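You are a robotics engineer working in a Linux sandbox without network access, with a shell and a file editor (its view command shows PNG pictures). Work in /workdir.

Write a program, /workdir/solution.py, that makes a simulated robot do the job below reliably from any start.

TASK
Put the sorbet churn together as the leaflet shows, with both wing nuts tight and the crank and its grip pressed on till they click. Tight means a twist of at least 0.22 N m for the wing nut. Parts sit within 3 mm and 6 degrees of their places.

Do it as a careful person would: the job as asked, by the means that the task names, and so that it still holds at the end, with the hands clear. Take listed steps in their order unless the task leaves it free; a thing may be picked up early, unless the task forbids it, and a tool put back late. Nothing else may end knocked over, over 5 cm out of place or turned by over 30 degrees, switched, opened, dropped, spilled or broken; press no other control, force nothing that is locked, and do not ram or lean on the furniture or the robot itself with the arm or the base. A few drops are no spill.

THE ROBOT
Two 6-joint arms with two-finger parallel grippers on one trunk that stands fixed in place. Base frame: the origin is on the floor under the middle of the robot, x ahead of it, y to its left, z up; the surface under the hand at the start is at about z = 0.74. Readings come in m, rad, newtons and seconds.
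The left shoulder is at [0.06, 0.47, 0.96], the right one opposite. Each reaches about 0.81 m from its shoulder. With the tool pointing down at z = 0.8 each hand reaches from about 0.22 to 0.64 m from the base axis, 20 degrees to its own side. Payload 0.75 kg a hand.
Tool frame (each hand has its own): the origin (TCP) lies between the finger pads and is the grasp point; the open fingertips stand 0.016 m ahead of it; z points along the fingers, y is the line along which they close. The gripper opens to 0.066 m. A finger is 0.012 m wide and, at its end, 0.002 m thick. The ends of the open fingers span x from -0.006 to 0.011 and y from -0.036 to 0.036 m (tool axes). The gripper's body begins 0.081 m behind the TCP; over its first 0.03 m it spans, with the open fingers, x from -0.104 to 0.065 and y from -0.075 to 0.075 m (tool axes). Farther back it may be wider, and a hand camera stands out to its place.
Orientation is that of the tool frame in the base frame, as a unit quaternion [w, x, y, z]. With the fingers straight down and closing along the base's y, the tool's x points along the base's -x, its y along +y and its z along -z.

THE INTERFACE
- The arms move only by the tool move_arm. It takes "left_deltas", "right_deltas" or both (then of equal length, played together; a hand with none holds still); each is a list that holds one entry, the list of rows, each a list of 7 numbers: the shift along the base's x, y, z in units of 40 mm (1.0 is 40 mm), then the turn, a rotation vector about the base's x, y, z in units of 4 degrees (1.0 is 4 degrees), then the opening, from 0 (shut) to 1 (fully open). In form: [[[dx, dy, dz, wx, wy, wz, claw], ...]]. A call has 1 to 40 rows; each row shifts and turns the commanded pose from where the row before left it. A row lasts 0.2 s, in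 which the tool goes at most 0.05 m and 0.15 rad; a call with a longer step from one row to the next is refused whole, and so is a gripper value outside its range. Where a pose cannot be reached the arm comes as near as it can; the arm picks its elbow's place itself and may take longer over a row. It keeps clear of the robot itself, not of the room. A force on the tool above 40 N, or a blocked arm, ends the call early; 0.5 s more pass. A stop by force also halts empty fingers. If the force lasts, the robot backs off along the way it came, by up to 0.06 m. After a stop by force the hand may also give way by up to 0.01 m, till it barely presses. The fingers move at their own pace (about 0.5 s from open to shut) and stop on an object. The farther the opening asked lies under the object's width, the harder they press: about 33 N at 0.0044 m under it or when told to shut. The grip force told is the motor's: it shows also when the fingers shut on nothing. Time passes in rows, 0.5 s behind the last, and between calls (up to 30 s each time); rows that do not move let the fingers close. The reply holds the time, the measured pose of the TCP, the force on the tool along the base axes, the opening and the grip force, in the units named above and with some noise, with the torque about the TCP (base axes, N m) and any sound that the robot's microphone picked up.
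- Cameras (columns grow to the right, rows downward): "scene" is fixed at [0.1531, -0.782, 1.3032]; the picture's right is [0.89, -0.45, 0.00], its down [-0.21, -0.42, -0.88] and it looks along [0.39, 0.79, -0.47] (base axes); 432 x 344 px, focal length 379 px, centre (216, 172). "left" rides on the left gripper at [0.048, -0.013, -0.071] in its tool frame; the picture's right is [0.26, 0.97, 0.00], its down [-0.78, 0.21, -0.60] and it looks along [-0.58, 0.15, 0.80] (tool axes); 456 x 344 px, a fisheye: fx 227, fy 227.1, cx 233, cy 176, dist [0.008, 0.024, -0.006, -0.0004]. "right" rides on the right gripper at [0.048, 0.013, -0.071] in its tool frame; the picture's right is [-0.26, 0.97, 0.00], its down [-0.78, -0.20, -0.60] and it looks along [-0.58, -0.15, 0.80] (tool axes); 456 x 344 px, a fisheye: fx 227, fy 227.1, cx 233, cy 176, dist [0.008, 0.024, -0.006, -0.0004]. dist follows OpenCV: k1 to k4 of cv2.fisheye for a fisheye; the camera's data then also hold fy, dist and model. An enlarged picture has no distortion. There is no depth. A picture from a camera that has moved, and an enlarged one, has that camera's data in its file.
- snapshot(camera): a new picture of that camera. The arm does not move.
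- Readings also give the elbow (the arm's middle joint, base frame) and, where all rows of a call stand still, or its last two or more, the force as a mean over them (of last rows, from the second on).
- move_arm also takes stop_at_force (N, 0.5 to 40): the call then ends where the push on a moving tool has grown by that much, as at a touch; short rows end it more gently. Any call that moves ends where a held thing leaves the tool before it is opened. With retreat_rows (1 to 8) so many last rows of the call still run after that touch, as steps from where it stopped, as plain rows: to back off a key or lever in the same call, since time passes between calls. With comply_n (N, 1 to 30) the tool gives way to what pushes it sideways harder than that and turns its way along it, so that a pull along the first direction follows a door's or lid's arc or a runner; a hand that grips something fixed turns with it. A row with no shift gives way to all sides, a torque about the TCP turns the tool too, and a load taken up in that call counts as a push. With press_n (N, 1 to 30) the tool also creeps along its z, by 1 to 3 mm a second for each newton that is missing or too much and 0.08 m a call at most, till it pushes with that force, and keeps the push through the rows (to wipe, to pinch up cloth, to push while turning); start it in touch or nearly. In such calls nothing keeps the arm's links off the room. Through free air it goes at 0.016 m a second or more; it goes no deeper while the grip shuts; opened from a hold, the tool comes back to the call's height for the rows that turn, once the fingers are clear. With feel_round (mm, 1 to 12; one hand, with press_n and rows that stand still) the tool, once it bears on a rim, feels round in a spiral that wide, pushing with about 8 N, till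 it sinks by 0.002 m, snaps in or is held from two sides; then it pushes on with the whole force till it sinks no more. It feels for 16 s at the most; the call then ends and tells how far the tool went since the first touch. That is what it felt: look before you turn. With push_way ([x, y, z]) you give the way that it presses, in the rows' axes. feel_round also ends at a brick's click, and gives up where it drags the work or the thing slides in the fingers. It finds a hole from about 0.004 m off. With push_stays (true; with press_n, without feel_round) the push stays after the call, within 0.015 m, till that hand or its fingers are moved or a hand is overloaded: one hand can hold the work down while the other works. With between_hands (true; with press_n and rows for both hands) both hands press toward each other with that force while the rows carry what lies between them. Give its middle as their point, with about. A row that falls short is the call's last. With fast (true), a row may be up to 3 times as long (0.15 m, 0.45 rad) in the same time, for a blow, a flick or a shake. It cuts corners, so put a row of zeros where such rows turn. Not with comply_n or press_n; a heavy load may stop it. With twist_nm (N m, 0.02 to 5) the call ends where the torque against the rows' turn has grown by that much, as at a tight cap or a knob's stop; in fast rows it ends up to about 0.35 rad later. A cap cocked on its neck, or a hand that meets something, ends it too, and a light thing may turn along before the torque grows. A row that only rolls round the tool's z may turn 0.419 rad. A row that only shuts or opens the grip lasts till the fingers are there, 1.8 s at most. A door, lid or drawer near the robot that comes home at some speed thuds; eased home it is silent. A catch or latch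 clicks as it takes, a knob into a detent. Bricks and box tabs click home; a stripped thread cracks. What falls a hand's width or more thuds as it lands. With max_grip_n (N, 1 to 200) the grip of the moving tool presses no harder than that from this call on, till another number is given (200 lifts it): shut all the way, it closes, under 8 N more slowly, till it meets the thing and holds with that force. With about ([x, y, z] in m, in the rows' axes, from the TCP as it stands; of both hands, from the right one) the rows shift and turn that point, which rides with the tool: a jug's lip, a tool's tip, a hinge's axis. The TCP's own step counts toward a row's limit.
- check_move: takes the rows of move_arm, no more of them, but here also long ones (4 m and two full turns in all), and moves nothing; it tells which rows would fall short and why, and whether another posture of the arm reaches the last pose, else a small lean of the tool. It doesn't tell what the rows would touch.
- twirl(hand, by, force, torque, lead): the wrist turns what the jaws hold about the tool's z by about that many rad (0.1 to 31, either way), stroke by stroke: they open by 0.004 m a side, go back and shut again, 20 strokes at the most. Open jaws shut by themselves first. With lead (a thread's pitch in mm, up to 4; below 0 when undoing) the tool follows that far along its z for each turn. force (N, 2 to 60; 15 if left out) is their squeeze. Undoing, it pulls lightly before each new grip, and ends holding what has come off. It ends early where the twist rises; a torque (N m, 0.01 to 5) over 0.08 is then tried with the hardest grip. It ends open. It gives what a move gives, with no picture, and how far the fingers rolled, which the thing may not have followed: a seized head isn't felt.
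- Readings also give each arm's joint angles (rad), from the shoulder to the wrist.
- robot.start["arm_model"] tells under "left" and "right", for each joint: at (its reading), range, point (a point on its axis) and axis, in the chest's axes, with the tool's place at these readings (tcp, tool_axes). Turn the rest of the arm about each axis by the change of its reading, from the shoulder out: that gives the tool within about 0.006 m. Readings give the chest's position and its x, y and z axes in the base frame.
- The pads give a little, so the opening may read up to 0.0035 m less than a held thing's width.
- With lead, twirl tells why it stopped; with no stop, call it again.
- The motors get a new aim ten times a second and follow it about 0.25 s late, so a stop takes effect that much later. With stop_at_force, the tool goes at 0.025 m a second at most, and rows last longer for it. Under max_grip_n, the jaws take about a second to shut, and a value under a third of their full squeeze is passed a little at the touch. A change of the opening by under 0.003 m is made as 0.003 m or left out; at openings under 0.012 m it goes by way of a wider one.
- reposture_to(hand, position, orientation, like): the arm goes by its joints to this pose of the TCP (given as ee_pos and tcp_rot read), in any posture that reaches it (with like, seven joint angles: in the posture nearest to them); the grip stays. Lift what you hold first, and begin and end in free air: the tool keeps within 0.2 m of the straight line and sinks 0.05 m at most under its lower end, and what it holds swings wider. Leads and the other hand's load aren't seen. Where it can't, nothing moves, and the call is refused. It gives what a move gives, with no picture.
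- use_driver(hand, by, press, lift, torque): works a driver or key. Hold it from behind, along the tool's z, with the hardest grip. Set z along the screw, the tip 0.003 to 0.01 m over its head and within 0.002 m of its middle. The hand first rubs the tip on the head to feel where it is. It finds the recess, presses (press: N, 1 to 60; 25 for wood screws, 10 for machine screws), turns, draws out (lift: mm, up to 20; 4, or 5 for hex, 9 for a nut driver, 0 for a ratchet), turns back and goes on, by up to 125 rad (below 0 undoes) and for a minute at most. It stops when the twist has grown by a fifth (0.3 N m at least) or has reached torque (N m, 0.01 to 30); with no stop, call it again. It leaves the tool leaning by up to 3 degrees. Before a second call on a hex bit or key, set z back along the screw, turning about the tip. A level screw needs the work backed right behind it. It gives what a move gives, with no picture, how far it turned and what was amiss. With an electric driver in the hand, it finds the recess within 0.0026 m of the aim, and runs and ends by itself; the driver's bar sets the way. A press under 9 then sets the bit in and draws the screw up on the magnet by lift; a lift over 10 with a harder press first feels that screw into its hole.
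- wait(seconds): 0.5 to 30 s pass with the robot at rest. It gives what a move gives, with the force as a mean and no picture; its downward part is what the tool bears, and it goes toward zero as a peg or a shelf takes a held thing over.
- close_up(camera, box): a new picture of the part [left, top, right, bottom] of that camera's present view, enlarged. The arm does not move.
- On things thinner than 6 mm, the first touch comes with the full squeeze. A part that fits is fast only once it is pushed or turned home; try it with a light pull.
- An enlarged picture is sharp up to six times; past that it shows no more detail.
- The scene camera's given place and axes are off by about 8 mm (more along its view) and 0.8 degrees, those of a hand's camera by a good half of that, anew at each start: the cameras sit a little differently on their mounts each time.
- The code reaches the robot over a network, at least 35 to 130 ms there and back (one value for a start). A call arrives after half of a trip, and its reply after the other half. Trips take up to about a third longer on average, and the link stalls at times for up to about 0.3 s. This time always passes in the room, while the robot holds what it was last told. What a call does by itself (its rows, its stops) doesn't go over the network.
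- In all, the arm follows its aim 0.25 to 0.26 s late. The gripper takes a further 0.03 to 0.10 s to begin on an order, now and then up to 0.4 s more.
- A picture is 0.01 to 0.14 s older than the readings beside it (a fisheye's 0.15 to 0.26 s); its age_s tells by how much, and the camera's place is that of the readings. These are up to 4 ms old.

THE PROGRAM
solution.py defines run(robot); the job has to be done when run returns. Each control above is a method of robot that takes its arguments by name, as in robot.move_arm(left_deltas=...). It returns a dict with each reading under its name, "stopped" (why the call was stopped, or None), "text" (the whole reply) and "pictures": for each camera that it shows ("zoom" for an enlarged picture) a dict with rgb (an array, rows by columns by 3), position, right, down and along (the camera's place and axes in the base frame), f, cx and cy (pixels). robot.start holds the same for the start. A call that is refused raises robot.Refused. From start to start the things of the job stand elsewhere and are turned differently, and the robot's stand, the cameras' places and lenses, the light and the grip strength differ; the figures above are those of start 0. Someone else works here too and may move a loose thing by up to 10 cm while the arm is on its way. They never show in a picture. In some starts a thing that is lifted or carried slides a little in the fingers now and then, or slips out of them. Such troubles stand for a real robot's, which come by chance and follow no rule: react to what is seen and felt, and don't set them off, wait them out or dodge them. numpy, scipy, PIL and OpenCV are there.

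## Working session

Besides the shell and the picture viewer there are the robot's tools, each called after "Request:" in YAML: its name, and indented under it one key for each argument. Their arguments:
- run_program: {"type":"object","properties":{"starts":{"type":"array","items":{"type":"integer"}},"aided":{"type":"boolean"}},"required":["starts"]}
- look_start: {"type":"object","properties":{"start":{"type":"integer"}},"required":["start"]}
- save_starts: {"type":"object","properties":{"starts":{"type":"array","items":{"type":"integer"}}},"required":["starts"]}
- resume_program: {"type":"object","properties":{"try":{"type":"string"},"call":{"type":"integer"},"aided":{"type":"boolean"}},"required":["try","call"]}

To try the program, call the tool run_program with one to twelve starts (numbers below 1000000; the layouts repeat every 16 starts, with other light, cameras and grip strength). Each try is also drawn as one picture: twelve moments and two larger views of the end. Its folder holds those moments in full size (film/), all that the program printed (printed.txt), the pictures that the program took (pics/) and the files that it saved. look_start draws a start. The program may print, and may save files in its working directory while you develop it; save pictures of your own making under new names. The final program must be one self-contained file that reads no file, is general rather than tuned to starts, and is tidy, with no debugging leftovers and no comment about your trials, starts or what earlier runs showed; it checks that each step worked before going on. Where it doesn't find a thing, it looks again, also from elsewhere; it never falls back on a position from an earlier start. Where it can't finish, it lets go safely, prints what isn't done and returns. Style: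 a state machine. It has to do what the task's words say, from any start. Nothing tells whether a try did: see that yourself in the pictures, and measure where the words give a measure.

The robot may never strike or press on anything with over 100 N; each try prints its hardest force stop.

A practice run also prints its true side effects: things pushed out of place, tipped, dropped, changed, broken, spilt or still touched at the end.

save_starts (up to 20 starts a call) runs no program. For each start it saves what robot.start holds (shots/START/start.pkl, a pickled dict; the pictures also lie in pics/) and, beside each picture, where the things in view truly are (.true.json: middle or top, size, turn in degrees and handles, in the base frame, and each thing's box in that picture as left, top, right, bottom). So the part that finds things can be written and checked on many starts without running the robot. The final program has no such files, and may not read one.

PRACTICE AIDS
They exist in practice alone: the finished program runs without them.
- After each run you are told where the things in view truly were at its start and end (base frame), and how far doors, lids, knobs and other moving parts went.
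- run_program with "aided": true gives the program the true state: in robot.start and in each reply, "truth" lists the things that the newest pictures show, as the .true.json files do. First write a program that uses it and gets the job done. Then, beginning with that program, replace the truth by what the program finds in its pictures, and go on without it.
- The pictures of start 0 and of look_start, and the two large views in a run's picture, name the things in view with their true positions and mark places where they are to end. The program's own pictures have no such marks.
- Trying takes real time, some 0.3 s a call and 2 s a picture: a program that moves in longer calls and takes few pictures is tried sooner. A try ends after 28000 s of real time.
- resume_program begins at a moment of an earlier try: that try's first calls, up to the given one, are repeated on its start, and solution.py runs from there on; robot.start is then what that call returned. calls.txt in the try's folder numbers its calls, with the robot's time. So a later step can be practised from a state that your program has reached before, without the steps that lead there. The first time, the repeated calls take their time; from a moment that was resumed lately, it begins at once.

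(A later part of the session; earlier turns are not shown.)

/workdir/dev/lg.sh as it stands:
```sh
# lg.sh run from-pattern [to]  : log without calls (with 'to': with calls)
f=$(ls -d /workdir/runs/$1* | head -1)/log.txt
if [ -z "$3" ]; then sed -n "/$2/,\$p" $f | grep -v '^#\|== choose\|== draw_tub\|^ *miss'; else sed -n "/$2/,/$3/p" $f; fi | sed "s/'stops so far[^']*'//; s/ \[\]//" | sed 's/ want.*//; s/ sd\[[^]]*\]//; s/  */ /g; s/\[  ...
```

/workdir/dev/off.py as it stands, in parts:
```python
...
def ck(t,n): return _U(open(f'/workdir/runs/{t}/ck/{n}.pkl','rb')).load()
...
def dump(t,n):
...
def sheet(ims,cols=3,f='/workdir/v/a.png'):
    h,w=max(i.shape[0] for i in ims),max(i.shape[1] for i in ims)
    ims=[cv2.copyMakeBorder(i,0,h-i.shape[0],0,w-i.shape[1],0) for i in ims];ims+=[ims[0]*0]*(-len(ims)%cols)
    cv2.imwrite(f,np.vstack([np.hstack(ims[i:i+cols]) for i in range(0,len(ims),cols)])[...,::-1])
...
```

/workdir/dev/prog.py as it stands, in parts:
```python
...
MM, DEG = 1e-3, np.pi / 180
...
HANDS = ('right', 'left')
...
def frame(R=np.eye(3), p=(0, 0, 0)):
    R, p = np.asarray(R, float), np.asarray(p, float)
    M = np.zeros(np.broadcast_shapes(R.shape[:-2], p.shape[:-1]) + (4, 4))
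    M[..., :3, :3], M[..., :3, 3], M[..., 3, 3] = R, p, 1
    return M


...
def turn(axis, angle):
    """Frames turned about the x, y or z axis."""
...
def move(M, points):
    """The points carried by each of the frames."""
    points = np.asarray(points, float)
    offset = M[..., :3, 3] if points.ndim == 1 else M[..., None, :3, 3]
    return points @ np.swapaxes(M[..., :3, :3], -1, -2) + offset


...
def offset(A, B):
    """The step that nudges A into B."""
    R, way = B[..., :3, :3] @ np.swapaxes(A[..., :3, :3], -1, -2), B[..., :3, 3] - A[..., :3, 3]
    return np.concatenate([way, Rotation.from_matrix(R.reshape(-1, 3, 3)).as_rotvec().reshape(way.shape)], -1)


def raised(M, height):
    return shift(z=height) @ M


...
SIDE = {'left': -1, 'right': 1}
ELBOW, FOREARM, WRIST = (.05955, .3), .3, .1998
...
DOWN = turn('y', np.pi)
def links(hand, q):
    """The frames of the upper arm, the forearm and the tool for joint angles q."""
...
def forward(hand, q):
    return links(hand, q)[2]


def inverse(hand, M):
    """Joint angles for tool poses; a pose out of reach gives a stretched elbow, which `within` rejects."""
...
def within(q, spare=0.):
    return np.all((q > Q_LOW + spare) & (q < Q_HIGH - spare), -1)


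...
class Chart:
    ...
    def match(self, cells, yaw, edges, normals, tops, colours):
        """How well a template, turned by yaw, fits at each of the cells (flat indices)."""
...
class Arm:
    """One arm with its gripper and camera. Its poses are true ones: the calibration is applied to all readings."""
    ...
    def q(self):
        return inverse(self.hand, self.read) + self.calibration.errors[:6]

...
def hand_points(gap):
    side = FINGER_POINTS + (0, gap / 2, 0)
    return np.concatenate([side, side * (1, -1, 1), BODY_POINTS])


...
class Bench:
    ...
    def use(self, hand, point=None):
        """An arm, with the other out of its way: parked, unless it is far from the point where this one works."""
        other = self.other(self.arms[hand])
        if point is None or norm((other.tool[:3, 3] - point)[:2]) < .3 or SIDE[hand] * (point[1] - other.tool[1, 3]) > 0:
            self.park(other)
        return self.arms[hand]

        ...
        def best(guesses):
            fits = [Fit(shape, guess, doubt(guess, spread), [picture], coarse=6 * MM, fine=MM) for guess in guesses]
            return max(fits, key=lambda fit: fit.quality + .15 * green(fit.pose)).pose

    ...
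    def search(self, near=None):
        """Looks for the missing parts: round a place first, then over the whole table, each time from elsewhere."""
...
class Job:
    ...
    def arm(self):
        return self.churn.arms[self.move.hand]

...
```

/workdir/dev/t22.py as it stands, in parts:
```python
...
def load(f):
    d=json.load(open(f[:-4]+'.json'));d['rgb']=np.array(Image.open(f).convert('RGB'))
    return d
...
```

```bash
cd /workdir; cat dev/off.py; cat dev/e2.py dev/cfg.py; cat build.py; ls runs/042_start28/ck | sort -n | tail -30 | tr '\n' ' '; W=230 sh dev/lg.sh 042_start28 "#112[0-9] " "#1160 " | head -70
```

```text
# offline: load checkpoints
import pickle,sys,os
exec(open('/workdir/dev/prog.py').read())
np.set_printoptions(precision=1, suppress=True, linewidth=200)
def fmt(v): return np.r_[v[:3]/MM,v[3:]/DEG]
class _U(pickle.Unpickler):
    def persistent_load(s,k): return None if k=='robot' else KINDS[k[1:]] if k[0]=='K' else SHAPES.get(k[1:],FINGER) if k[0]=='S' else globals()[k[1:]]
def ck(t,n): return _U(open(f'/workdir/runs/{t}/ck/{n}.pkl','rb')).load()
def top(chart):
    tot=0;w=1e-3
    for p,uv,we in chart.views(0): tot=tot+remap(p.rgb,uv)*we[...,None];w=w+we
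    return (tot/w[...,None]).astype(np.uint8)
def dump(t,n):
    name,guess,cov,pose,ps,others,a,k=pickle.load(open(f'/workdir/runs/{t}/fits/{n:03d}.pkl','rb'))
    pics=[]
    for rgb,f,lens,centre,P,fing,*rest in ps:
        p=Picture(dict(rgb=rgb,f=f,dist=lens,cx=centre[0]+.5,cy=centre[1]+.5),1);p.pose=P
        p.fingers=[(BODY if i==4 else FINGER,m) for i,m in enumerate(fing)]
        if rest: p.slack=rest[0]
        pics.append(p)
    return name,guess,cov,pose,pics,[(SHAPES[n],m) for n,m in others]
def draw(pic,items,scale=1,others=()):
    im=cv2.resize(pic.rgb,None,fx=scale,fy=scale,interpolation=cv2.INTER_CUBIC)
    for i,(s,M) in enumerate(items):
        for u in (pic.outline(s,M,[a for j,a in enumerate(items) if j!=i]+list(others),3000)[1]+.5)*scale-.5: cv2.circle(im,(int(u[0]*16),int(u[1]*16)),10,(255,0,255),-1,cv2.LINE_AA,4)
    return im
def sheet(ims,cols=3,f='/workdir/v/a.png'):
    h,w=max(i.shape[0] for i in ims),max(i.shape[1] for i in ims)
    ims=[cv2.copyMakeBorder(i,0,h-i.shape[0],0,w-i.shape[1],0) for i in ims];ims+=[ims[0]*0]*(-len(ims)%cols)
    cv2.imwrite(f,np.vstack([np.hstack(ims[i:i+cols]) for i in range(0,len(ims),cols)])[...,::-1])
_l0=Lost.__init__
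Lost.__init__=lambda s,p,*a: Trouble.__init__(s,p) if isinstance(p,str) else _l0(s,p,*a)
exec(open('/workdir/dev/hook.py').read())
def run(robot):
    robot,job=begin(robot)
    job=job or Job(robot)
    cfg=dict(globals());exec(open('/workdir/dev/cfg.py').read(),cfg)
    b=job.churn
    try:
        cfg.get('prep',lambda job:0)(job)
        while job.state:
            m=job.move
            checkpoint(job,job.state+(f' {m.part.name} {m.hand} cost{m.cost:.1f} lean{slant(-(m.part.pose@m.grasp)[:3,2])/DEG:.0f}/{slant(-(m.pose@m.grasp)[:3,2])/DEG:.0f} {m.part.pose[:2,3]/MM}->{m.pose[:2,3]/MM}' if job.state=='pick' else ''))
            if cfg['stop'](job): break
            job.step()
    except Exception as e:
        import traceback;L(traceback.format_exc());print('CRASH',job.state,repr(e),[(f.name,f.lineno) for f in traceback.extract_tb(e.__traceback__)][-3:])
    if 'after' in cfg:
        try: cfg['after'](job,robot)
        except Exception as e:
            import traceback;L(traceback.format_exc());print('CRASH after',repr(e))
    if b.bare is not None: showmap(b)
def stop(job): return sum(job.mishaps.values())>12
import glob,sys
s=''.join(open(f).read() for f in sorted(glob.glob('/workdir/src/*.py')))
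open('/workdir/dev/prog.py','w').write(s)
if len(sys.argv)>1:
    open('/workdir/solution.py','w').write(s+('' if sys.argv[1]=='final' else '\n\n'+open('/workdir/dev/'+sys.argv[1]+'.py').read()))
print(s.count('\n'),'lines')
657.pkl 660.pkl 672.pkl 694.pkl 697.pkl 700.pkl 713.pkl 740.pkl 743.pkl 746.pkl 758.pkl 781.pkl 784.pkl 787.pkl 798.pkl 818.pkl 940.pkl 951.pkl 968.pkl 1090.pkl 1101.pkl 1111.pkl 1122.pkl 1132.pkl 1148.pkl 1149.pkl 1165.pkl 1194.pkl 1195.pkl 1196.pkl 
#1120 t1491 r n6 d[2.2 -1 68.5] p[560.6 -526 814.9] F[16.9 -6.3 -9.1] T-0.34 q-2.12 gap6.8 miss[-3.2 1.6 0.9 0.2 0.3 -0]
#1121 t1492 wait r {'seconds': 0.5} n1 d[0 0 0] p[560.4 -526 815.1] F[16.5 -5.6 -7.6] T-0.29 q-2.12 gap6.8
 fit676 #1122 crank q0.60 n66 d[-0.1 3.3 -6.1 -3 -2.7 -1] at[491.7 -484.3 798] y-4.6
== set_down #1122
#1123 t1498 r n25 d[-337.1 242 15.2] p[228.1 -287.3 844.4] F[8.1 5.6 -7.1] T-0.15 q0.41 gap6.8
#1124 t1499 wait r {'seconds': 0.5} n1 d[0 0 0] p[227.9 -287.4 844.5] F[6.9 4.7 -7.3] T-0.17 q0.41 gap6.8
 fit677 #1125 crank q0.33 n62 d[-0.2 0.5 -1.4 0.2 -3 0.6] at[221.3 -215.2 800.1] y-88.5
 fit678 #1125 crank q0.34 n63 d[-1.9 0.2 -0.9 0.2 -0.3 0.5] at[221.9 -215.5 800.9] y-88.5
 fit679 #1125 crank q0.58 n137 d[-6.3 -0.3 -0.9 0.3 -3.9 6.4] at[212.9 -216.1 800.6] y-82.6
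 fit680 #1125 crank q0.34 n60 d[-3.3 0.5 -0.6 0.2 0.7 1.9] at[222.8 -215.1 801.6] y-87.3
 fit681 #1125 crank q0.58 n138 d[-4.1 -0.1 -1.4 0.9 -8.8 6.3] at[212.8 -215.9 800.3] y-82.8
 fit682 #1125 crank q0.33 n62 d[-5.5 0.7 -1.2 0.1 4.7 2.3] at[222.9 -214.8 801.6] y-86.7
 fit683 #1125 crank q0.58 n136 d[-1.7 -0.1 -1.7 1.3 -13.6 6.3] at[212.8 -216 800.4] y-82.8
 fit684 #1125 crank q0.30 n30 d[2 0 -1.6 -0.6 0.5 -0.6] at[232.7 -215.4 802] y-89.9
 fit685 #1125 crank q0.58 n136 d[0.5 0 -2.3 1.8 -18.3 6.4] at[212.7 -216 800.4] y-82.8
 fit686 #1125 crank q0.33 n30 d[2.8 -0.4 -2.2 -1 1 -0.9] at[235.6 -215.8 802.4] y-90.2
 fit687 #1125 crank q0.57 n138 d[2.8 -0.2 -2.9 2 -23.2 6.6] at[212.8 -216.2 800.6] y-82.7
 fit688 #1125 crank q0.32 n33 d[4.4 -0.1 -1.1 -0.6 -1.5 -0.4] at[239.1 -215.4 804.7] y-89.9
 fit689 #1125 crank q0.55 n136 d[4.6 -0.2 -4 2.4 -27.1 6.8] at[212.5 -216.2 800.5] y-82.5
 fit690 #1125 crank q0.18 n36 d[2.2 -0.5 -1.3 -0.6 0.2 -0.7] at[238.8 -215.7 805.9] y-90.2
 fit691 #1125 crank q0.27 n207 d[1.7 -1.1 -5.3 0.2 -13.4 5.2] at[207.6 -217.2 800.4] y-83.6
#1126 t1502 r n5 d[-5 0.6 -43] p[222.4 -285.6 807] F[2.1 1.5 3.5] T0.17 q0.38 gap6.8 miss[2.2 0.4 -1 0.5 -0.4 -0.4]
#1127 t1503 r n2 d[4.2 1.5 -18.8] p[224.3 -285.5 788.3] F[-0.2 0.1 3.0] T0.16 q0.35 gap6.8 miss[0.5 0.4 -0.4 -0.1 0.2 0.2]
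#1128 t1504 r n1 d[-0.1 1.1 -10.4] p[223.7 -286.6 780.8] F[-4.8 -6.6 18.0] T0.06 q0.34 gap6.8 miss[1.2 1.6 -2.9 0.2 -0.3 0.6]
#1129 t1506 r n1 d[0 0 0] p[223.6 -286.5 781.1] F[-4.0 -1.8 -0.3] T-0.11 q0.34 gap23.8
#1130 t1507 r n6 d[1.7 0.5 59.8] p[224.5 -285.6 831.3] F[-1.6 -0.4 -7.7] T-0.18 q0.40 gap23.8 miss[-1.4 -1.3 4.8 -0.1 0.3 -0.9]
#1131 t1508 wait r {'seconds': 0.5} n1 d[0 0 0] p[224.7 -285.5 831.5] F[-0.5 0.7 -7.1] T-0.17 q0.40 gap23.8
 fit692 #1132 crank q0.52 n109 d[-0.7 -1.9 1 -0.1 0.3 -0.7] at[217.3 -213.5 741] y-90.7
== choose #1132
== pick crank right cost0.1 lean5/5 [217.3 -213.5]->[378.6 -95.2] #1132
#1133 t1513 r n19 d[-11.2 71 -19.9] p[216.2 -212.7 816.3] F[0.6 1.2 4.7] T-0.1 q-0.41 gap41.8
#1134 t1514 wait r {'seconds': 0.5} n1 d[0 0 0] p[216.4 -213.1 815.8] F[1.4 0.5 4.1] T-0.08 q-0.41 gap41.8
 fit693 #1135 crank q0.60 n356 d[-1 0.7 0.1 -0.2 0.4 -0.1] at[216.3 -212.8 741.1] y-90.8
#1136 t1516 r n2 d[-0.9 -2.7 -17.9] p[216.1 -213.1 814.9] F[0.9 0.9 4.6] T-0.11 q-0.41 gap41.8 ["right hand out of reach approached as far as the arm can: row 1 (row 1: the arm would meet the robot's body; short by 0.007 m and 0.0
#1137 t1516 r n5 d[-0.5 -2.9 -34] p[216 -213.2 814.8] F[0.8 1.0 5.4] T-0.05 q-0.41 gap41.8 ["right hand out of reach approached as far as the arm can: row 2 (row 2: the arm would meet the robot's body; short by 0.008 m and 0.0 rad
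#1138 t1517 r n5 d[0 -2.2 -44.6] p[215.9 -213.3 814.7] F[1.4 0.9 5.7] T-0.1 q-0.41 gap41.8 ["right hand out of reach approached as far as the arm can: row 1 (row 1: the arm would meet the robot's body; short by 0.004 m and 0.0 rad
#1139 t1518 r n6 d[1 -0.7 -51] p[215.8 -213.4 814.6] F[0.6 0.0 4.3] T-0.1 q-0.41 gap41.8 ["right hand out of reach approached as far as the arm can: row 1 (row 1: the arm would meet the robot's body; short by 0.004 m and 0.0 rad)"
#1140 t1519 r n6 d[1.2 -0.5 -50.9] p[215.8 -213.5 814.5] F[0.6 0.0 3.8] T-0.07 q-0.41 gap41.8 ["right hand out of reach approached as far as the arm can: row 1 (row 1: the arm would meet the robot's body; short by 0.004 m and 0.0 
#1141 t1520 r n6 d[1.2 -0.4 -50.8] p[215.7 -213.5 814.4] F[1.3 0.6 3.9] T-0.05 q-0.41 gap41.8 ["right hand out of reach approached as far as the arm can: row 1 (row 1: the arm would meet the robot's body; short by 0.005 m and 0.0 
#1142 t1521 r n6 d[1.3 -0.4 -50.7] p[215.7 -213.6 814.4] F[0.1 -0.2 4.3] T-0.08 q-0.41 gap41.8 ["right hand out of reach approached as far as the arm can: row 1 (row 1: the arm would meet the robot's body; short by 0.004 m and 0.0
#1143 t1521 r n6 d[1.3 -0.3 -50.7] p[215.7 -213.9 814.3] F[-0.1 0.2 3.9] T-0.03 q-0.41 gap41.8 ["right hand out of reach approached as far as the arm can: row 1 (row 1: the arm would meet the robot's body; short by 0.005 m and 0.0
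#1144 t1522 r n6 d[1.1 -0.3 -50.8] p[215.7 -213.9 814.2] F[-0.5 -0.4 3.9] T-0.1 q-0.41 gap41.8 ["right hand out of reach approached as far as the arm can: row 2 (row 2: the arm would meet the robot's body; short by 0.009 m and 0.0
#1145 t1523 r n6 d[1.2 -0.2 -50.6] p[215.6 -214 814.1] F[0.1 -1.2 3.8] T-0.05 q-0.41 gap41.8 ["right hand out of reach approached as far as the arm can: row 1 (row 1: the arm would meet the robot's body; short by 0.005 m and 0.0 r
#1146 t1524 r n6 d[1.1 -0.3 -50.6] p[215.6 -214 814.1] F[0.5 -1.1 2.7] T-0.05 q-0.41 gap41.8 ["right hand out of reach approached as far as the arm can: row 1 (row 1: the arm would meet the robot's body; short by 0.004 m and 0.0 r
#1147 t1525 r n6 d[1.1 -0.3 -50.6] p[215.5 -214.1 814] F[0.8 0.2 3.4] T-0.06 q-0.41 gap41.8 ["right hand out of reach approached as far as the arm can: row 1 (row 1: the arm would meet the robot's body; short by 0.004 m and 0.0 ra
#1148 t1526 r n6 d[1.1 -0.4 -50.6] p[215.5 -214.1 813.9] F[0.5 -0.2 4.3] T-0.06 q-0.41 gap41.8 ["right hand out of reach approached as far as the arm can: row 1 (row 1: the arm would meet the robot's body; short by 0.004 m and 0.0
 TROUBLE pick the fingers did not get to the crank
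== recover #1148
#1149 t1528 r n6 d[0.8 2.8 61.1] p[214.9 -213.5 864.9] F[-0.4 0.1 -7.9] T0.1 q-0.43 gap41.8 miss[0 -0.6 4 0.2 -0.5 -0.1]
== choose #1149
== pick crank right cost0.3 lean1/0 [216.3 -212.8]->[378.6 -95.2] #1149
#1150 t1533 r n27 d[-1 -6 -53.7] p[216.3 -216.4 829.9] F[-1.0 -10.1 3.0] T0.3 q2.51 gap41.8 ["right hand out of reach approached as far as the arm can: row 22 (row 22: the arm would meet the robot's body; short by 0.002 m and 0.12
#1151 t1534 wait r {'seconds': 0.5} n1 d[0 0 0] p[216.3 -216.3 829.9] F[-1.0 -9.4 3.7] T0.27 q2.51 gap41.8
 fit694 #1152 crank q0.45 n418 d[0.8 0.7 -0.8 0.5 0 0] at[217.1 -212.1 740.4] y-90.8
#1153 t1536 r n21 d[0.9 2.8 -28.1] p[218.8 -214.9 828.1] F[4.4 9.3 -0.2] T0.08 q2.58 gap41.8 ["right hand out of reach approached as far as the arm can: row 5 (row 5: the arm would meet the robot's body; short by 0.002 m and 0.052
#1154 t1537 r n19 d[-1.9 -0.7 -48.2] p[218.8 -214.9 828.1] F[4.2 6.9 -1.2] T0.09 q2.58 gap41.4 ["right hand out of reach approached as far as the arm can: row 3 (row 3: the arm would meet the robot's body; short by 0.002 m and 0.0
#1155 t1538 r n19 d[-1.9 -0.9 -59.7] p[218.8 -215 828.1] F[3.9 7.6 -1.8] T0.03 q2.59 gap41.4 ["right hand out of reach approached as far as the arm can: row 3 (row 3: the arm would meet the robot's body; short by 0.004 m and 0.052
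#1156 t1539 r n19 d[-3.4 -3.1 -70.7] p[218.8 -215 828.1] F[4.3 7.0 -0.1] T0.01 q2.59 gap41.4 ["right hand out of reach approached as far as the arm can: row 2 (row 2: the arm would meet the robot's body; short by 0.003 m and 0.035
#1157 t1540 r n19 d[-2.8 -1.2 -66.3] p[220 -212.5 826.1] F[4.6 8.4 -2.1] T0.09 q2.62 gap41.4 ["right hand out of reach approached as far as the arm can: row 4 (row 4: the arm would meet the robot's body; short by 0.005 m and 0.052
#1158 t1542 r n16 d[-3.9 -3.7 -64.2] p[220.1 -211 824.5] F[4.4 7.9 0.0] T0.11 q2.64 gap41.4 ["right hand out of reach approached as far as the arm can: row 4 (row 4: the arm would meet the robot's body; short by 0.004 m and 0.052 
#1159 t1543 r n15 d[-4 -5.2 -62.6] p[220.9 -210.9 824.2] F[4.7 6.2 -0.2] T0.09 q2.65 gap41.4 ["right hand out of reach approached as far as the arm can: row 3 (row 3: the arm would meet the robot's body; short by 0.002 m and 0.052
#1160 t1544 r n14 d[-4.7 -5.3 -62.3] p[220.9 -210.9 824.2] F[4.0 5.5 0.7] T0.09 q2.65 gap41.4 ["right hand out of reach approached as far as the arm can: row 3 (row 3: the arm would meet the robot's body; short by 0.004 m and 0.05
```

```bash
cd /workdir; cat > /tmp/a.py <<'E'
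exec(open('/workdir/dev/off.py').read())
import re
np.set_printoptions(precision=2, suppress=True, linewidth=200)
for r in (20,28,30,31):
    t=f'042_start{r}';lines=open(f'runs/{t}/log.txt').read().split('\n')
    for i,l in enumerate(lines):
        m=re.match(r'== recover #(\d+)',l)
        if m and any('would meet' in x for x in lines[i-5:i]):
            j=ck(t,int(m[1]));a=j.churn.arms['right'];q=inverse('right',a.read);u,f,T=links('right',q)
            print(r,m[1],'q',q,'tcp',(T[:3,3]/MM).round(),'z',T[:3,2],'x',T[:3,0],'wrist',((T[:3,3]-WRIST*T[:3,2])/MM).round(),'elbow',(f[:3,3]/MM).round())
import pickle
s=pickle.load(open('shots/0/start.pkl','rb'));print(s['arm_model']['right']);print(s.keys())
E
python3 /tmp/a.py; ls runs/042_start28/film
```

```text
20 1187 q [ 1.02  0.03  2.73 -1.49  0.98 -0.2 ] tcp [ 310. -377.  870.] z [ 0.78 -0.3  -0.54] x [ 0.4  -0.42  0.81] wrist [ 154. -316.  979.] elbow [  96. -411. 1258.]
20 1224 q [ 0.06  0.89  2.63  2.43  1.72 -2.26] tcp [ 363. -323.  795.] z [ 0.71  0.69 -0.14] x [-0.67  0.61 -0.43] wrist [ 220. -461.  823.] elbow [ 331. -454. 1101.]
20 1243 q [ 1.09 -0.04  2.8  -1.61  0.77 -0.13] tcp [ 283. -343.  851.] z [ 0.75 -0.07 -0.66] x [ 0.58 -0.42  0.7 ] wrist [ 133. -330.  983.] elbow [  82. -427. 1262.]
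20 1259 q [ 0.68  0.2   2.58 -0.65  0.22 -1.7 ] tcp [ 278. -327.  767.] z [ 0.22  0.01 -0.97] x [ 0.97 -0.14  0.22] wrist [ 233. -329.  962.] elbow [ 151. -396. 1242.]
20 1282 q [ 1.11  0.48  2.83 -2.26  1.11  2.96] tcp [ 289. -319.  795.] z [ 0.83  0.13 -0.54] x [-0.45 -0.41 -0.79] wrist [ 123. -344.  902.] elbow [ 146. -298. 1198.]
28 1148 q [ 1.04  0.21  2.23 -0.03  0.78 -0.41] tcp [ 215. -214.  814.] z [-0.02 -0.07 -1.  ] x [-0.11 -0.99  0.07] wrist [ 220. -200. 1013.] elbow [ 121. -367. 1242.]
28 1165 q [ 1.2   0.31  2.09 -0.34  1.03  2.7 ] tcp [ 222. -209.  822.] z [ 0.18 -0.33 -0.93] x [-0.26  0.89 -0.37] wrist [ 186. -143. 1007.] elbow [ 113. -333. 1228.]
28 1194 q [ 1.41  0.89  1.53 -0.7   2.16  2.87] tcp [ 214. -190.  877.] z [ 0.4  -0.92 -0.  ] x [ 0.15  0.07 -0.99] wrist [134.  -7. 878.] elbow [ 103. -203. 1102.]
30 1233 q [ 0.12 -0.08  2.72  0.72  0.67  1.  ] tcp [ 225. -368.  820.] z [-0.07  0.4  -0.91] x [-0.07  0.91  0.4 ] wrist [ 239. -448. 1002.] elbow [  94. -466. 1264.]
30 1237 q [ 1.06  0.25  2.39 -0.54  1.17  0.72] tcp [ 229. -364.  829.] z [ 0.17 -0.67 -0.72] x [-0.78 -0.54  0.32] wrist [ 196. -230.  974.] elbow [ 124. -356. 1236.]
30 1267 q [ 0.4  -0.27  2.93  1.38  0.21 -2.3 ] tcp [ 229. -353.  823.] z [ 0.31  0.35 -0.88] x [-0.14 -0.9  -0.41] wrist [ 168. -424.  999.] elbow [  40. -479. 1265.]
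30 1287 q [-0.27  0.24  2.61  0.83  1.11  0.35] tcp [ 218. -377.  830.] z [-0.26  0.75 -0.61] x [-0.13  0.6   0.79] wrist [ 269. -527.  951.] elbow [ 183. -504. 1238.]
30 1293 q [-0.39  0.7   2.42  0.82  1.61  0.23] tcp [ 217. -377.  855.] z [-0.35  0.94  0.02] x [0.21 0.05 0.98] wrist [ 287. -564.  851.] elbow [ 281. -562. 1151.]
31 1210 q [ 0.41  0.03  2.65 -0.11  0.58 -0.12] tcp [ 228. -411.  791.] z [-0.08 -0.1  -0.99] x [-0.81 -0.58  0.13] wrist [ 245. -391.  989.] elbow [ 123. -443. 1258.]
{'at': [0.88279, 0.15272, 0.0, 1.3816, 0.00035, 1.61967, 0.88104], 'range': [[-3.05433, 3.05433], [-1.81514, 1.22173], [0.0, 0.0], [0.03491, 3.10669], [-3.05433, 3.05433], [-1.8326, 2.19911], [-3.05433, 3.05433]], 'point': [[0.06, -0.47, -0.0481], [0.06, -0.47, 0.0], [0.06, -0.47, 0.0], [0.1263, -0.3893, 0.2875], [0.2533, -0.2349, 0.2948], [0.3167, -0.1577, 0.2984], [0.3159, -0.1587, 0.1937]], 'axis': [[0.0, 0.0, 1.0], [-0.7725, 0.635, 0.0], [0.0, 0.0, 0.0], [-0.7725, 0.635, 0.0], [0.6346, 0.772, 0.0366], [-0.7725, 0.635, 0.0003], [-0.008, -0.0093, -0.9999]], 'slides': [False, False, False, False, False, False, False], 'tcp': [0.3152, -0.1596, 0.0987], 'tool_axes': [[-1.0, -0.0008, 0.0072], [-0.0009, 1.0, -0.0093], [-0.0072, -0.0093, -0.9999]]}
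dict_keys(['stopped', 'text', 'clock', 'left_ee_pos', 'left_tcp_rot', 'left_wrist_force', 'left_wrist_torque', 'left_finger_gap', 'left_gripper_force', 'left_joint angles', 'left_elbow', 'right_ee_pos', 'right_tcp_rot', 'right_wrist_force', 'right_wrist_torque', 'right_finger_gap', 'right_gripper_force', 'right_joint angles', 'right_elbow', 'chest position', 'chest axes', 'pictures', 'arm_model'])
00_0s.png
01_48s.png
02_89s.png
03_162s.png
04_267s.png
05_368s.png
06_562s.png
07_735s.png
08_911s.png
09_1120s.png
10_1307s.png
11_1588s.png
```

```bash
cd /workdir; python3 -c "
import cv2,numpy as np
a=cv2.imread('runs/042_start28/film/11_1588s.png');print(a.shape)
b=cv2.imread('runs/042_start28/film.png');print(b.shape)
h=b.shape[0];cv2.imwrite('v/a.png',b[int(h*.6):])
"
```

```text
(400, 640, 3)
(1000, 1280, 3)
```

View /workdir/v/a.png

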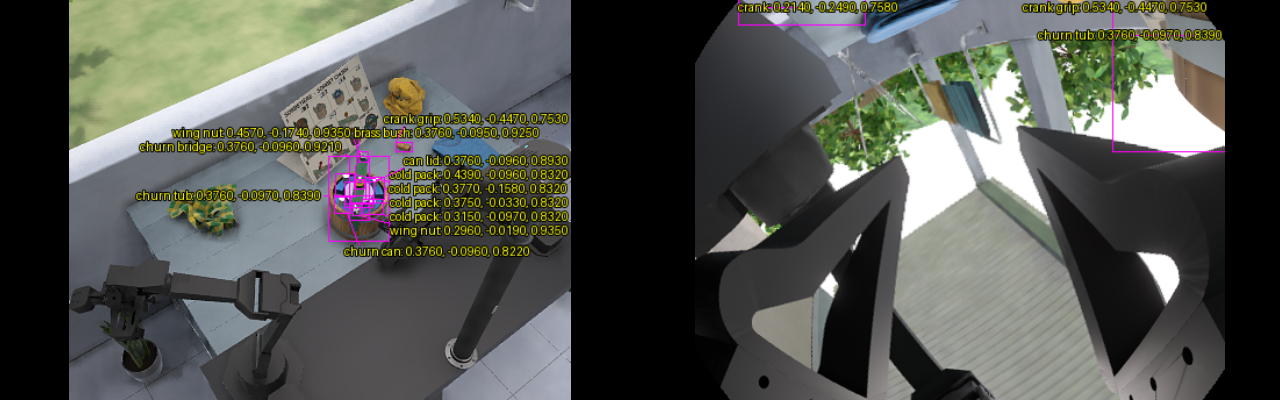

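```bash
cd /workdir; python3 -c "
import cv2,numpy as np
ims=[cv2.imread(f) for f in ('runs/042_start28/film/00_0s.png','runs/042_start30/film/00_0s.png','runs/042_start24/film/00_0s.png')]
s=cv2.imread('start0/pics/000_scene.png');s=cv2.resize(s,(640,400))
cv2.imwrite('v/a.png',np.vstack([np.hstack(ims[:2]),np.hstack([ims[2],s])]))
"; grep -rn "check_move" dev/*.py | head; ls dev
```

```text
__pycache__
ba.py
ba0.pkl
ba1.pkl
cal_008_start13.pkl
cal_008_start15.pkl
cal_008_start5.pkl
cfg.py
draws.sh
dv.py
e1.py
e2.py
e3.py
e4.py
e5.py
ed.py
exp.py
fric.npy
hook.py
kin.py
lay.py
lg.sh
m.py
models.py
off.py
p1.py
prog.py
show.py
sim.py
simall.sh
t1.py
t10.py
t11.py
t2.py
t20.py
t21.py
t22.py
t23.py
t24.py
t25.py
t26.py
t27.py
t28.py
t3.py
t30.py
t31.py
t32.py
t33.py
t34.py
t35.py
t36.py
t37.py
t4.py
t40.py
t41.py
t42.py
t5.py
t50.py
t51.py
t52.py
t53.py
t54.py
t55.py
t56.py
t57.py
t58.py
t59.py
t6.py
t60.py
t7.py
t8.py
t9.py
tune.py
vis.py
```

View /workdir/v/a.png

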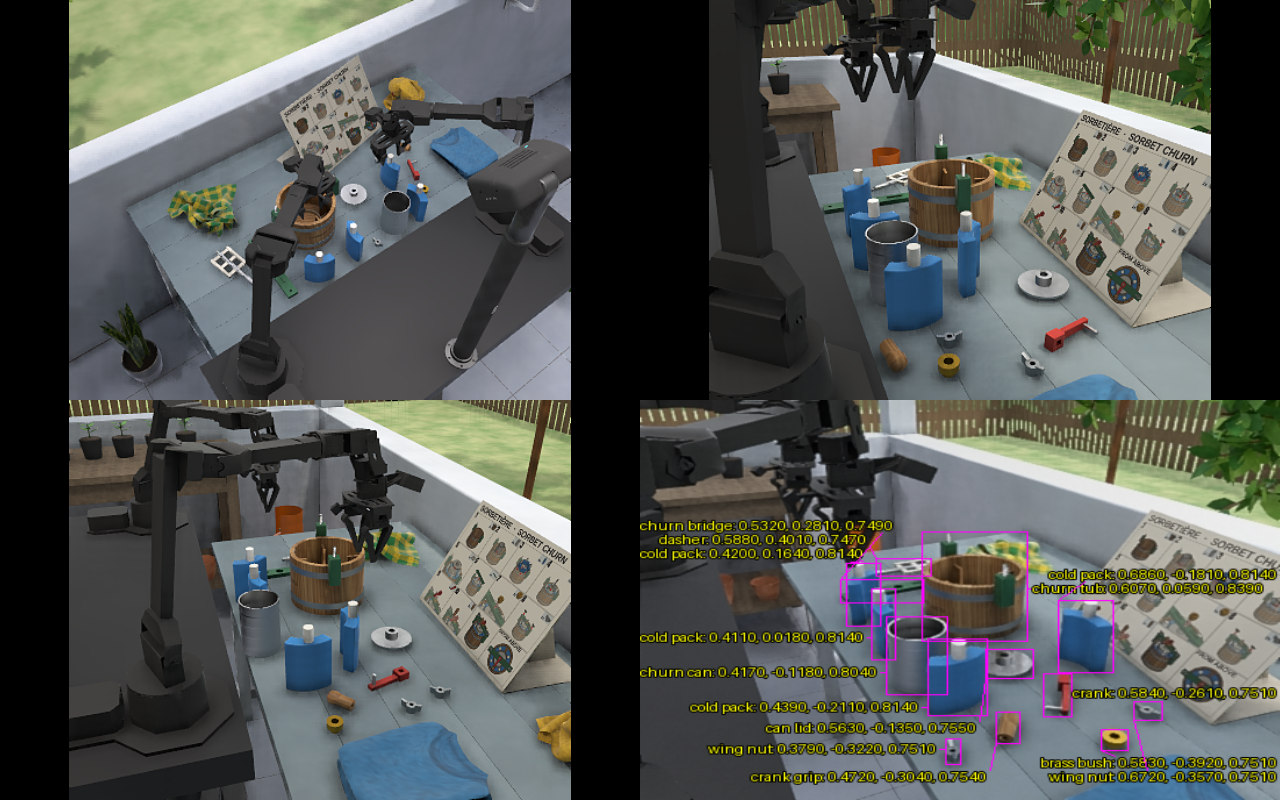

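```bash
cd /workdir; cat > dev/e6.py <<'E'
def run(robot):
    import pickle,os,time
    open('/workdir/resume.txt').read()
    rng=np.random.default_rng(int(robot.start['right_ee_pos'][0]*1e5));out=[];t0=time.time()
    arms={h:Arm(robot,h) for h in HANDS}
    while len(out)<260 and time.time()-t0<330:
        hand='right' if rng.random()<.8 else 'left';arm=arms[hand];q0=inverse(hand,arm.read)
        p=np.array([rng.uniform(.17,.34),-SIDE[hand]*rng.uniform(-.05,.62),.745])
        M=frame(p=p)@turn('z',rng.uniform(-np.pi,np.pi))@turn('y',rng.uniform(0,55)*DEG*(rng.random()<.75))@DOWN@turn('z',rng.uniform(-np.pi,np.pi))
        poses=raised(M,np.linspace(.18,0,28));q=inverse(hand,poses)
        if not within(q,-.05).all() or abs(np.diff(q,axis=0)).max()>.15: continue
        path=np.r_[[arm.read],forward(hand,np.linspace(q0,q[0],13)[1:-1]),poses]
        steps=offset(path[:-1],path[1:])/([.04]*3+[4*DEG]*3)
        try: text=robot.check_move(**{hand+'_deltas':[np.c_[steps,np.full(len(steps),.6)].round(5).tolist()]})['text']
        except robot.Refused as e: text='REF '+str(e)
        out.append((hand,path,text))
    pickle.dump(out,open('probe.pkl','wb'));print(len(out),time.time()-t0);print(out[0][2][:300])
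E
python3 build.py e6
```

```text
2307 lines
```

Request:
run_program:
  starts: [20,24,28,30]
  aided: true

```text
start 20: the program ran to its end; ended at 31 s after 260 calls; force stops 0; side effects: none; picture: runs/043_start20/film.png
truly, at the start (base frame, m): churn tub middle [0.496, 0.068, 0.839], turned -83.0 degrees; churn can middle [0.303, -0.089, 0.804], turned 176.0 degrees; cold pack middle [0.415, -0.243, 0.814], turned 176.0 degrees; cold pack middle [0.325, 0.057, 0.814], turned -86.0 degrees; cold pack middle [0.527, -0.374, 0.814], turned -176.0 degrees; cold pack middle [0.297, 0.215, 0.814], turned 86.0 degrees; dasher middle [0.493, 0.347, 0.747], turned -79.0 degrees; can lid middle [0.493, -0.139, 0.755], turned -90.0 degrees; churn bridge middle [0.516, 0.245, 0.749], turned -179.0 degrees; brass bush middle [0.382, -0.369, 0.751], turned -75.0 degrees; wing nut middle [0.294, -0.171, 0.751], turned 8.0 degrees; wing nut middle [0.313, -0.259, 0.751], turned -74.0 degrees; crank middle [0.513, -0.321, 0.758], turned -88.0 degrees; crank grip middle [0.294, -0.334, 0.754], turned -5.0 degrees
truly, at the end (base frame, m): churn tub middle [0.496, 0.068, 0.839], turned -83.0 degrees; churn can middle [0.303, -0.089, 0.804], turned 176.0 degrees; cold pack middle [0.415, -0.243, 0.814], turned 176.0 degrees; cold pack middle [0.325, 0.057, 0.814], turned -86.0 degrees; cold pack middle [0.527, -0.374, 0.814], turned -176.0 degrees; cold pack middle [0.297, 0.215, 0.814], turned 86.0 degrees; dasher middle [0.493, 0.347, 0.747], turned -79.0 degrees; can lid middle [0.493, -0.139, 0.755], turned -90.0 degrees; churn bridge middle [0.516, 0.245, 0.749], turned -179.0 degrees; brass bush middle [0.382, -0.369, 0.751],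 turned -75.0 degrees; wing nut middle [0.294, -0.171, 0.751], turned 8.0 degrees; wing nut middle [0.313, -0.259, 0.751], turned -74.0 degrees; crank middle [0.513, -0.321, 0.758], turned -88.0 degrees; crank grip middle [0.294, -0.334, 0.754], turned -5.0 degrees
260 166.37729167938232
right hand would fall short: row 34, 35, 36, 37, 38, 39 (row 34: the arm would meet the robot's body; short by 0.004 m and 0.0 rad; no clear posture reaches the last pose from here; it does with the tool turned by [-0.122, 0.227, 0.035] rad about the base axes)

start 24: the program ran to its end; ended at 12 s after 260 calls; force stops 0; side effects: none; picture: runs/043_start24/film.png
truly, at the start (base frame, m): churn tub middle [0.485, 0.005, 0.839], turned -98.0 degrees; churn can middle [0.269, -0.181, 0.804], turned -36.0 degrees; cold pack middle [0.444, -0.292, 0.814], turned 78.0 degrees; cold pack middle [0.289, -0.047, 0.814], turned -87.0 degrees; cold pack middle [0.335, -0.353, 0.814], turned -7.0 degrees; cold pack middle [0.29, 0.064, 0.814], turned 15.0 degrees; dasher middle [0.52, 0.282, 0.747], turned -83.0 degrees; can lid middle [0.567, -0.244, 0.755], turned 129.0 degrees; churn bridge middle [0.395, 0.185, 0.749], turned -178.0 degrees; brass bush middle [0.346, -0.497, 0.751], turned -11.0 degrees; wing nut middle [0.581, -0.462, 0.751], turned -29.0 degrees; wing nut middle [0.506, -0.487, 0.751], turned 132.0 degrees; crank middle [0.497, -0.39, 0.758], turned -75.0 degrees; crank grip middle [0.378, -0.433, 0.753], turned -133.0 degrees; folded blue t-shirt middle [0.431, -0.655, 0.771], turned -89.0 degrees; sorbet churn leaflet middle [0.809, -0.287, 0.873], turned -92.0 degrees
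truly, at the end (base frame, m): churn tub middle [0.485, 0.005, 0.839], turned -98.0 degrees; churn can middle [0.269, -0.181, 0.804], turned -36.0 degrees; cold pack middle [0.444, -0.292, 0.814], turned 78.0 degrees; cold pack middle [0.289, -0.047, 0.814], turned -87.0 degrees; cold pack middle [0.335, -0.353, 0.814], turned -7.0 degrees; cold pack middle [0.29, 0.064, 0.814], turned 15.0 degrees; dasher middle [0.52, 0.282, 0.747], turned -83.0 degrees; can lid middle [0.567, -0.244, 0.755], turned 129.0 degrees; churn bridge middle [0.395, 0.185, 0.749], turned -178.0 degrees; brass bush middle [0.346, -0.497, 0.751], turned -11.0 degrees; wing nut middle [0.581, -0.462, 0.751], turned -29.0 degrees; wing nut middle [0.506, -0.487, 0.751], turned 132.0 degrees; crank middle [0.497, -0.39, 0.758], turned -75.0 degrees; crank grip middle [0.378, -0.433, 0.753], turned -133.0 degrees; folded blue t-shirt middle [0.431, -0.655, 0.771], turned -89.0 degrees; sorbet churn leaflet middle [0.809, -0.287, 0.873], turned -92.0 degrees
260 136.1424651145935
right hand would fall short: row 9, 10, 11, 12, 13, 14, 15, 16, 17, 18, 19, 20, 21, 22, 23, 24, 25, 26, 27, 28, 29, 30, 31, 32, 33, 34, 35, 36, 37, 38, 39 (row 9: the arm would meet the other arm; short by 0.013 m and 0.07 rad; no clear posture reaches the last pose from here)

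start 28: the program ran to its end; ended at 28 s after 260 calls; force stops 0; side effects: none; picture: runs/043_start28/film.png
truly, at the start (base frame, m): churn tub middle [0.448, 0.064, 0.839], turned -89.0 degrees; churn can middle [0.283, -0.183, 0.804], turned -13.0 degrees; cold pack middle [0.439, -0.291, 0.814], turned 174.0 degrees; cold pack middle [0.277, -0.005, 0.814], turned 167.0 degrees; cold pack middle [0.279, -0.272, 0.814], turned -1.0 degrees; cold pack middle [0.26, 0.145, 0.814], turned -121.0 degrees; dasher middle [0.439, 0.348, 0.747], turned -78.0 degrees; can lid middle [0.463, -0.149, 0.755], turned -17.0 degrees; churn bridge middle [0.38, 0.248, 0.749], turned 179.0 degrees; brass bush middle [0.329, -0.365, 0.751], turned 50.0 degrees; wing nut middle [0.543, -0.325, 0.751], turned -56.0 degrees; wing nut middle [0.25, -0.087, 0.751], turned -166.0 degrees; crank middle [0.424, -0.409, 0.751], turned -24.0 degrees; sorbet churn leaflet middle [0.726, -0.245, 0.873], turned -77.0 degrees
truly, at the end (base frame, m): churn tub middle [0.448, 0.064, 0.839], turned -89.0 degrees; churn can middle [0.283, -0.183, 0.804], turned -13.0 degrees; cold pack middle [0.439, -0.291, 0.814], turned 174.0 degrees; cold pack middle [0.277, -0.005, 0.814], turned 167.0 degrees; cold pack middle [0.279, -0.272, 0.814], turned -1.0 degrees; cold pack middle [0.26, 0.145, 0.814], turned -121.0 degrees; dasher middle [0.439, 0.348, 0.747], turned -78.0 degrees; can lid middle [0.463, -0.149, 0.755], turned -17.0 degrees; churn bridge middle [0.38, 0.248, 0.749], turned 179.0 degrees; brass bush middle [0.329, -0.365, 0.751], turned 50.0 degrees; wing nut middle [0.543, -0.325, 0.751], turned -56.0 degrees; wing nut middle [0.25, -0.087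, 0.751], turned -166.0 degrees; crank middle [0.424, -0.409, 0.751], turned -24.0 degrees; sorbet churn leaflet middle [0.726, -0.245, 0.873], turned -77.0 degrees
260 142.99573516845703
every row is in reach

start 30: the program ran to its end; ended at 12 s after 260 calls; force stops 0; side effects: none; picture: runs/043_start30/film.png
truly, at the start (base frame, m): churn tub middle [0.465, 0.032, 0.839], turned -99.0 degrees; churn can middle [0.272, -0.176, 0.804], turned 6.0 degrees; cold pack middle [0.408, -0.2, 0.814], turned -121.0 degrees; cold pack middle [0.266, -0.07, 0.814], turned -19.0 degrees; cold pack middle [0.28, -0.27, 0.814], turned 0.0 degrees; cold pack middle [0.267, 0.111, 0.814], turned 46.0 degrees; dasher middle [0.428, 0.373, 0.747], turned -63.0 degrees; can lid middle [0.531, -0.263, 0.755], turned 7.0 degrees; churn bridge middle [0.329, 0.244, 0.749], turned 180.0 degrees; brass bush middle [0.289, -0.4, 0.751], turned -90.0 degrees; wing nut middle [0.312, -0.343, 0.751], turned -7.0 degrees; wing nut middle [0.401, -0.444, 0.751], turned 105.0 degrees; crank middle [0.495, -0.411, 0.751], turned 15.0 degrees; crank grip middle [0.221, -0.349, 0.753], turned -178.0 degrees
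truly, at the end (base frame, m): churn tub middle [0.465, 0.032, 0.839], turned -99.0 degrees; churn can middle [0.272, -0.176, 0.804], turned 6.0 degrees; cold pack middle [0.408, -0.2, 0.814], turned -121.0 degrees; cold pack middle [0.266, -0.07, 0.814], turned -19.0 degrees; cold pack middle [0.28, -0.27, 0.814], turned 0.0 degrees; cold pack middle [0.267, 0.111, 0.814], turned 46.0 degrees; dasher middle [0.428, 0.373, 0.747], turned -63.0 degrees; can lid middle [0.531, -0.263, 0.755], turned 7.0 degrees; churn bridge middle [0.329, 0.244, 0.749], turned 180.0 degrees; brass bush middle [0.289, -0.4, 0.751], turned -90.0 degrees; wing nut middle [0.312, -0.343, 0.751], turned -7.0 degrees; wing nut middle [0.401, -0.444, 0.751], turned 105.0 degrees; crank middle [0.495, -0.411, 0.751], turned 15.0 degrees; crank grip middle [0.221, -0.349, 0.753], turned -178.0 degrees
260 142.40851950645447
every row is in reach
```

```bash
cd /workdir; cat > /tmp/a.py <<'E'
exec(open('/workdir/dev/off.py').read())
import re,glob,collections
np.set_printoptions(precision=2, suppress=True, linewidth=200)
D=[];why=collections.Counter()
for f in sorted(glob.glob('runs/043_*/probe.pkl')):
    for hand,path,text in pickle.load(open(f,'rb')):
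        m=re.search(r'\(row (\d+): ([^;)]*)',text)
        why[m[2] if m else text[:30]]+=1
        if not m: D.append((f[5:16],hand,path[12:],None));continue
        r=int(m[1])
        if r>13 and 'body' in m[2] or r>13 and 'itself' in m[2]: D.append((f[5:16],hand,path[12:r],path[r]))
print(why,len(D))
pickle.dump(D,open('/tmp/D.pkl','wb'))
P=hand_points(.04)
def depth(M,X,Z):
    p=move(M,P);return np.minimum(X-p[...,0],Z-p[...,2]).max(-1)
for st in sorted({d[0] for d in D})+['all']:
    DD=[d for d in D if st in('all',d[0])];best=[]
    for X in np.arange(.11,.2,.005):
        for Z in np.arange(.85,.93,.005):
            e=0
            for _,h,ok,bad in DD:
                e+=np.clip(depth(ok[::-1][::4],X,Z).max(),0,.01)+(0 if bad is None else np.clip(-depth(bad,X,Z),0,.01))
            best.append((e,X,Z))
    print(st,len(DD),np.array(sorted(best)[:2]).round(3).tolist())
E
python3 /tmp/a.py
```

```text
Counter({'every row is in reach': 540, "the arm would meet the robot's body": 451, 'the arm would meet the other arm': 48, 'joint 2 at its end (1 is at the shoulder': 1}) 987
043_start20 244 [[0.78, 0.16, 0.89], [0.785, 0.165, 0.86]]
043_start24 248 [[0.776, 0.17, 0.86], [0.795, 0.17, 0.865]]
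043_start28 256 [[0.866, 0.16, 0.855], [0.867, 0.165, 0.855]]
043_start30 239 [[0.721, 0.17, 0.86], [0.725, 0.17, 0.855]]
all 987 [[3.194, 0.17, 0.86], [3.195, 0.17, 0.855]]
```

```bash
cd /workdir; cat > /tmp/a.py <<'E'
exec(open('/workdir/dev/off.py').read())
import matplotlib;matplotlib.use('Agg');import matplotlib.pyplot as plt
D=pickle.load(open('/tmp/D.pkl','rb'))
P=hand_points(.04)
fig,ax=plt.subplots(2,2,figsize=(13,10));ax=ax.ravel()
# occupancy of points in free poses
ok=np.concatenate([d[2][::2] for d in D if len(d[2])]);side=np.concatenate([[SIDE[d[1]]]*len(d[2][::2]) for d in D if len(d[2])])
p=move(ok,P);p[...,1]*=side[:,None]
for a,(lo,hi) in zip(ax[:2],((-.3,.05),(-.55,-.39))):
    s=(p[...,1]>lo)&(p[...,1]<hi)&(p[...,0]<.22)&(p[...,2]<1.02);a.plot(p[s][:,0],p[s][:,2],',');a.set_title(f'{lo} {hi}');a.grid()
for a,(lo,hi) in zip(ax[2:],((.82,.88),(.9,.96))):
    s=(p[...,2]>lo)&(p[...,2]<hi)&(p[...,0]<.24);a.plot(p[s][:,1],p[s][:,0],',');a.set_title(f'{lo} {hi}');a.grid()
plt.tight_layout();plt.savefig('v/a.png',dpi=90)
E
python3 /tmp/a.py
```

```text
Traceback (most recent call last):
  File "/tmp/a.py", line 2, in <module>
    import matplotlib;matplotlib.use('Agg');import matplotlib.pyplot as plt
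    ^^^^^^^^^^^^^^^^^
ModuleNotFoundError: No module named 'matplotlib'
```

View /workdir/v/a.png

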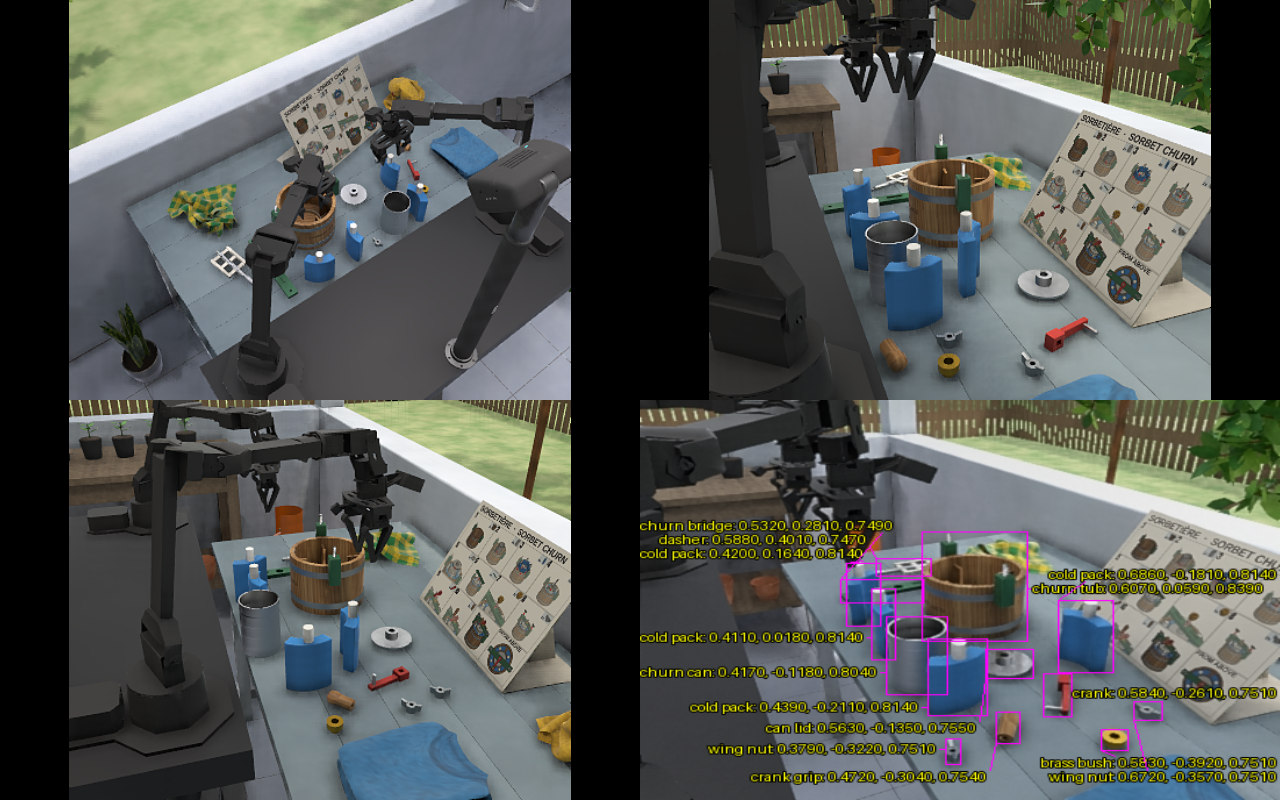

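```bash
cd /workdir; cat > /tmp/a.py <<'E'
exec(open('/workdir/dev/off.py').read())
D=pickle.load(open('/tmp/D.pkl','rb'))
P=hand_points(.04)
ok=np.concatenate([d[2] for d in D if len(d[2])]);side=np.concatenate([[SIDE[d[1]]]*len(d[2]) for d in D if len(d[2])])
p=move(ok,P);p[...,1]*=side[:,None]
def plot(u,v,ur,vr,s):
    im=np.full((int((vr[1]-vr[0])*s),int((ur[1]-ur[0])*s),3),255,np.uint8)
    i=((vr[1]-v)*s).astype(int);j=((u-ur[0])*s).astype(int);k=(i>=0)&(j>=0)&(i<im.shape[0])&(j<im.shape[1]);im[i[k],j[k]]=(0,0,200)
    for a in np.arange(np.ceil(ur[0]*20)/20,ur[1],.05): x=int((a-ur[0])*s);im[:,x]=(200,0,0);cv2.putText(im,f'{a:.2f}',(x,im.shape[0]-3),0,.35,(0,0,0))
    for a in np.arange(np.ceil(vr[0]*20)/20,vr[1],.05): x=int((vr[1]-a)*s);im[min(x,im.shape[0]-1)]=(200,0,0);cv2.putText(im,f'{a:.2f}',(0,x-2),0,.35,(0,0,0))
    return im
ims=[]
for lo,hi in ((-.3,.05),(-.55,-.39)):
    s=(p[...,1]>lo)&(p[...,1]<hi);ims.append(plot(p[s][:,0],p[s][:,2],(-.02,.3),(.78,1.05),1800))
for lo,hi in ((.82,.87),(.91,.96)):
    s=(p[...,2]>lo)&(p[...,2]<hi);ims.append(plot(p[s][:,1],p[s][:,0],(-.7,0),(-.02,.3),820))
sheet(ims,2)
E
python3 /tmp/a.py
```

```text
(no output)
```

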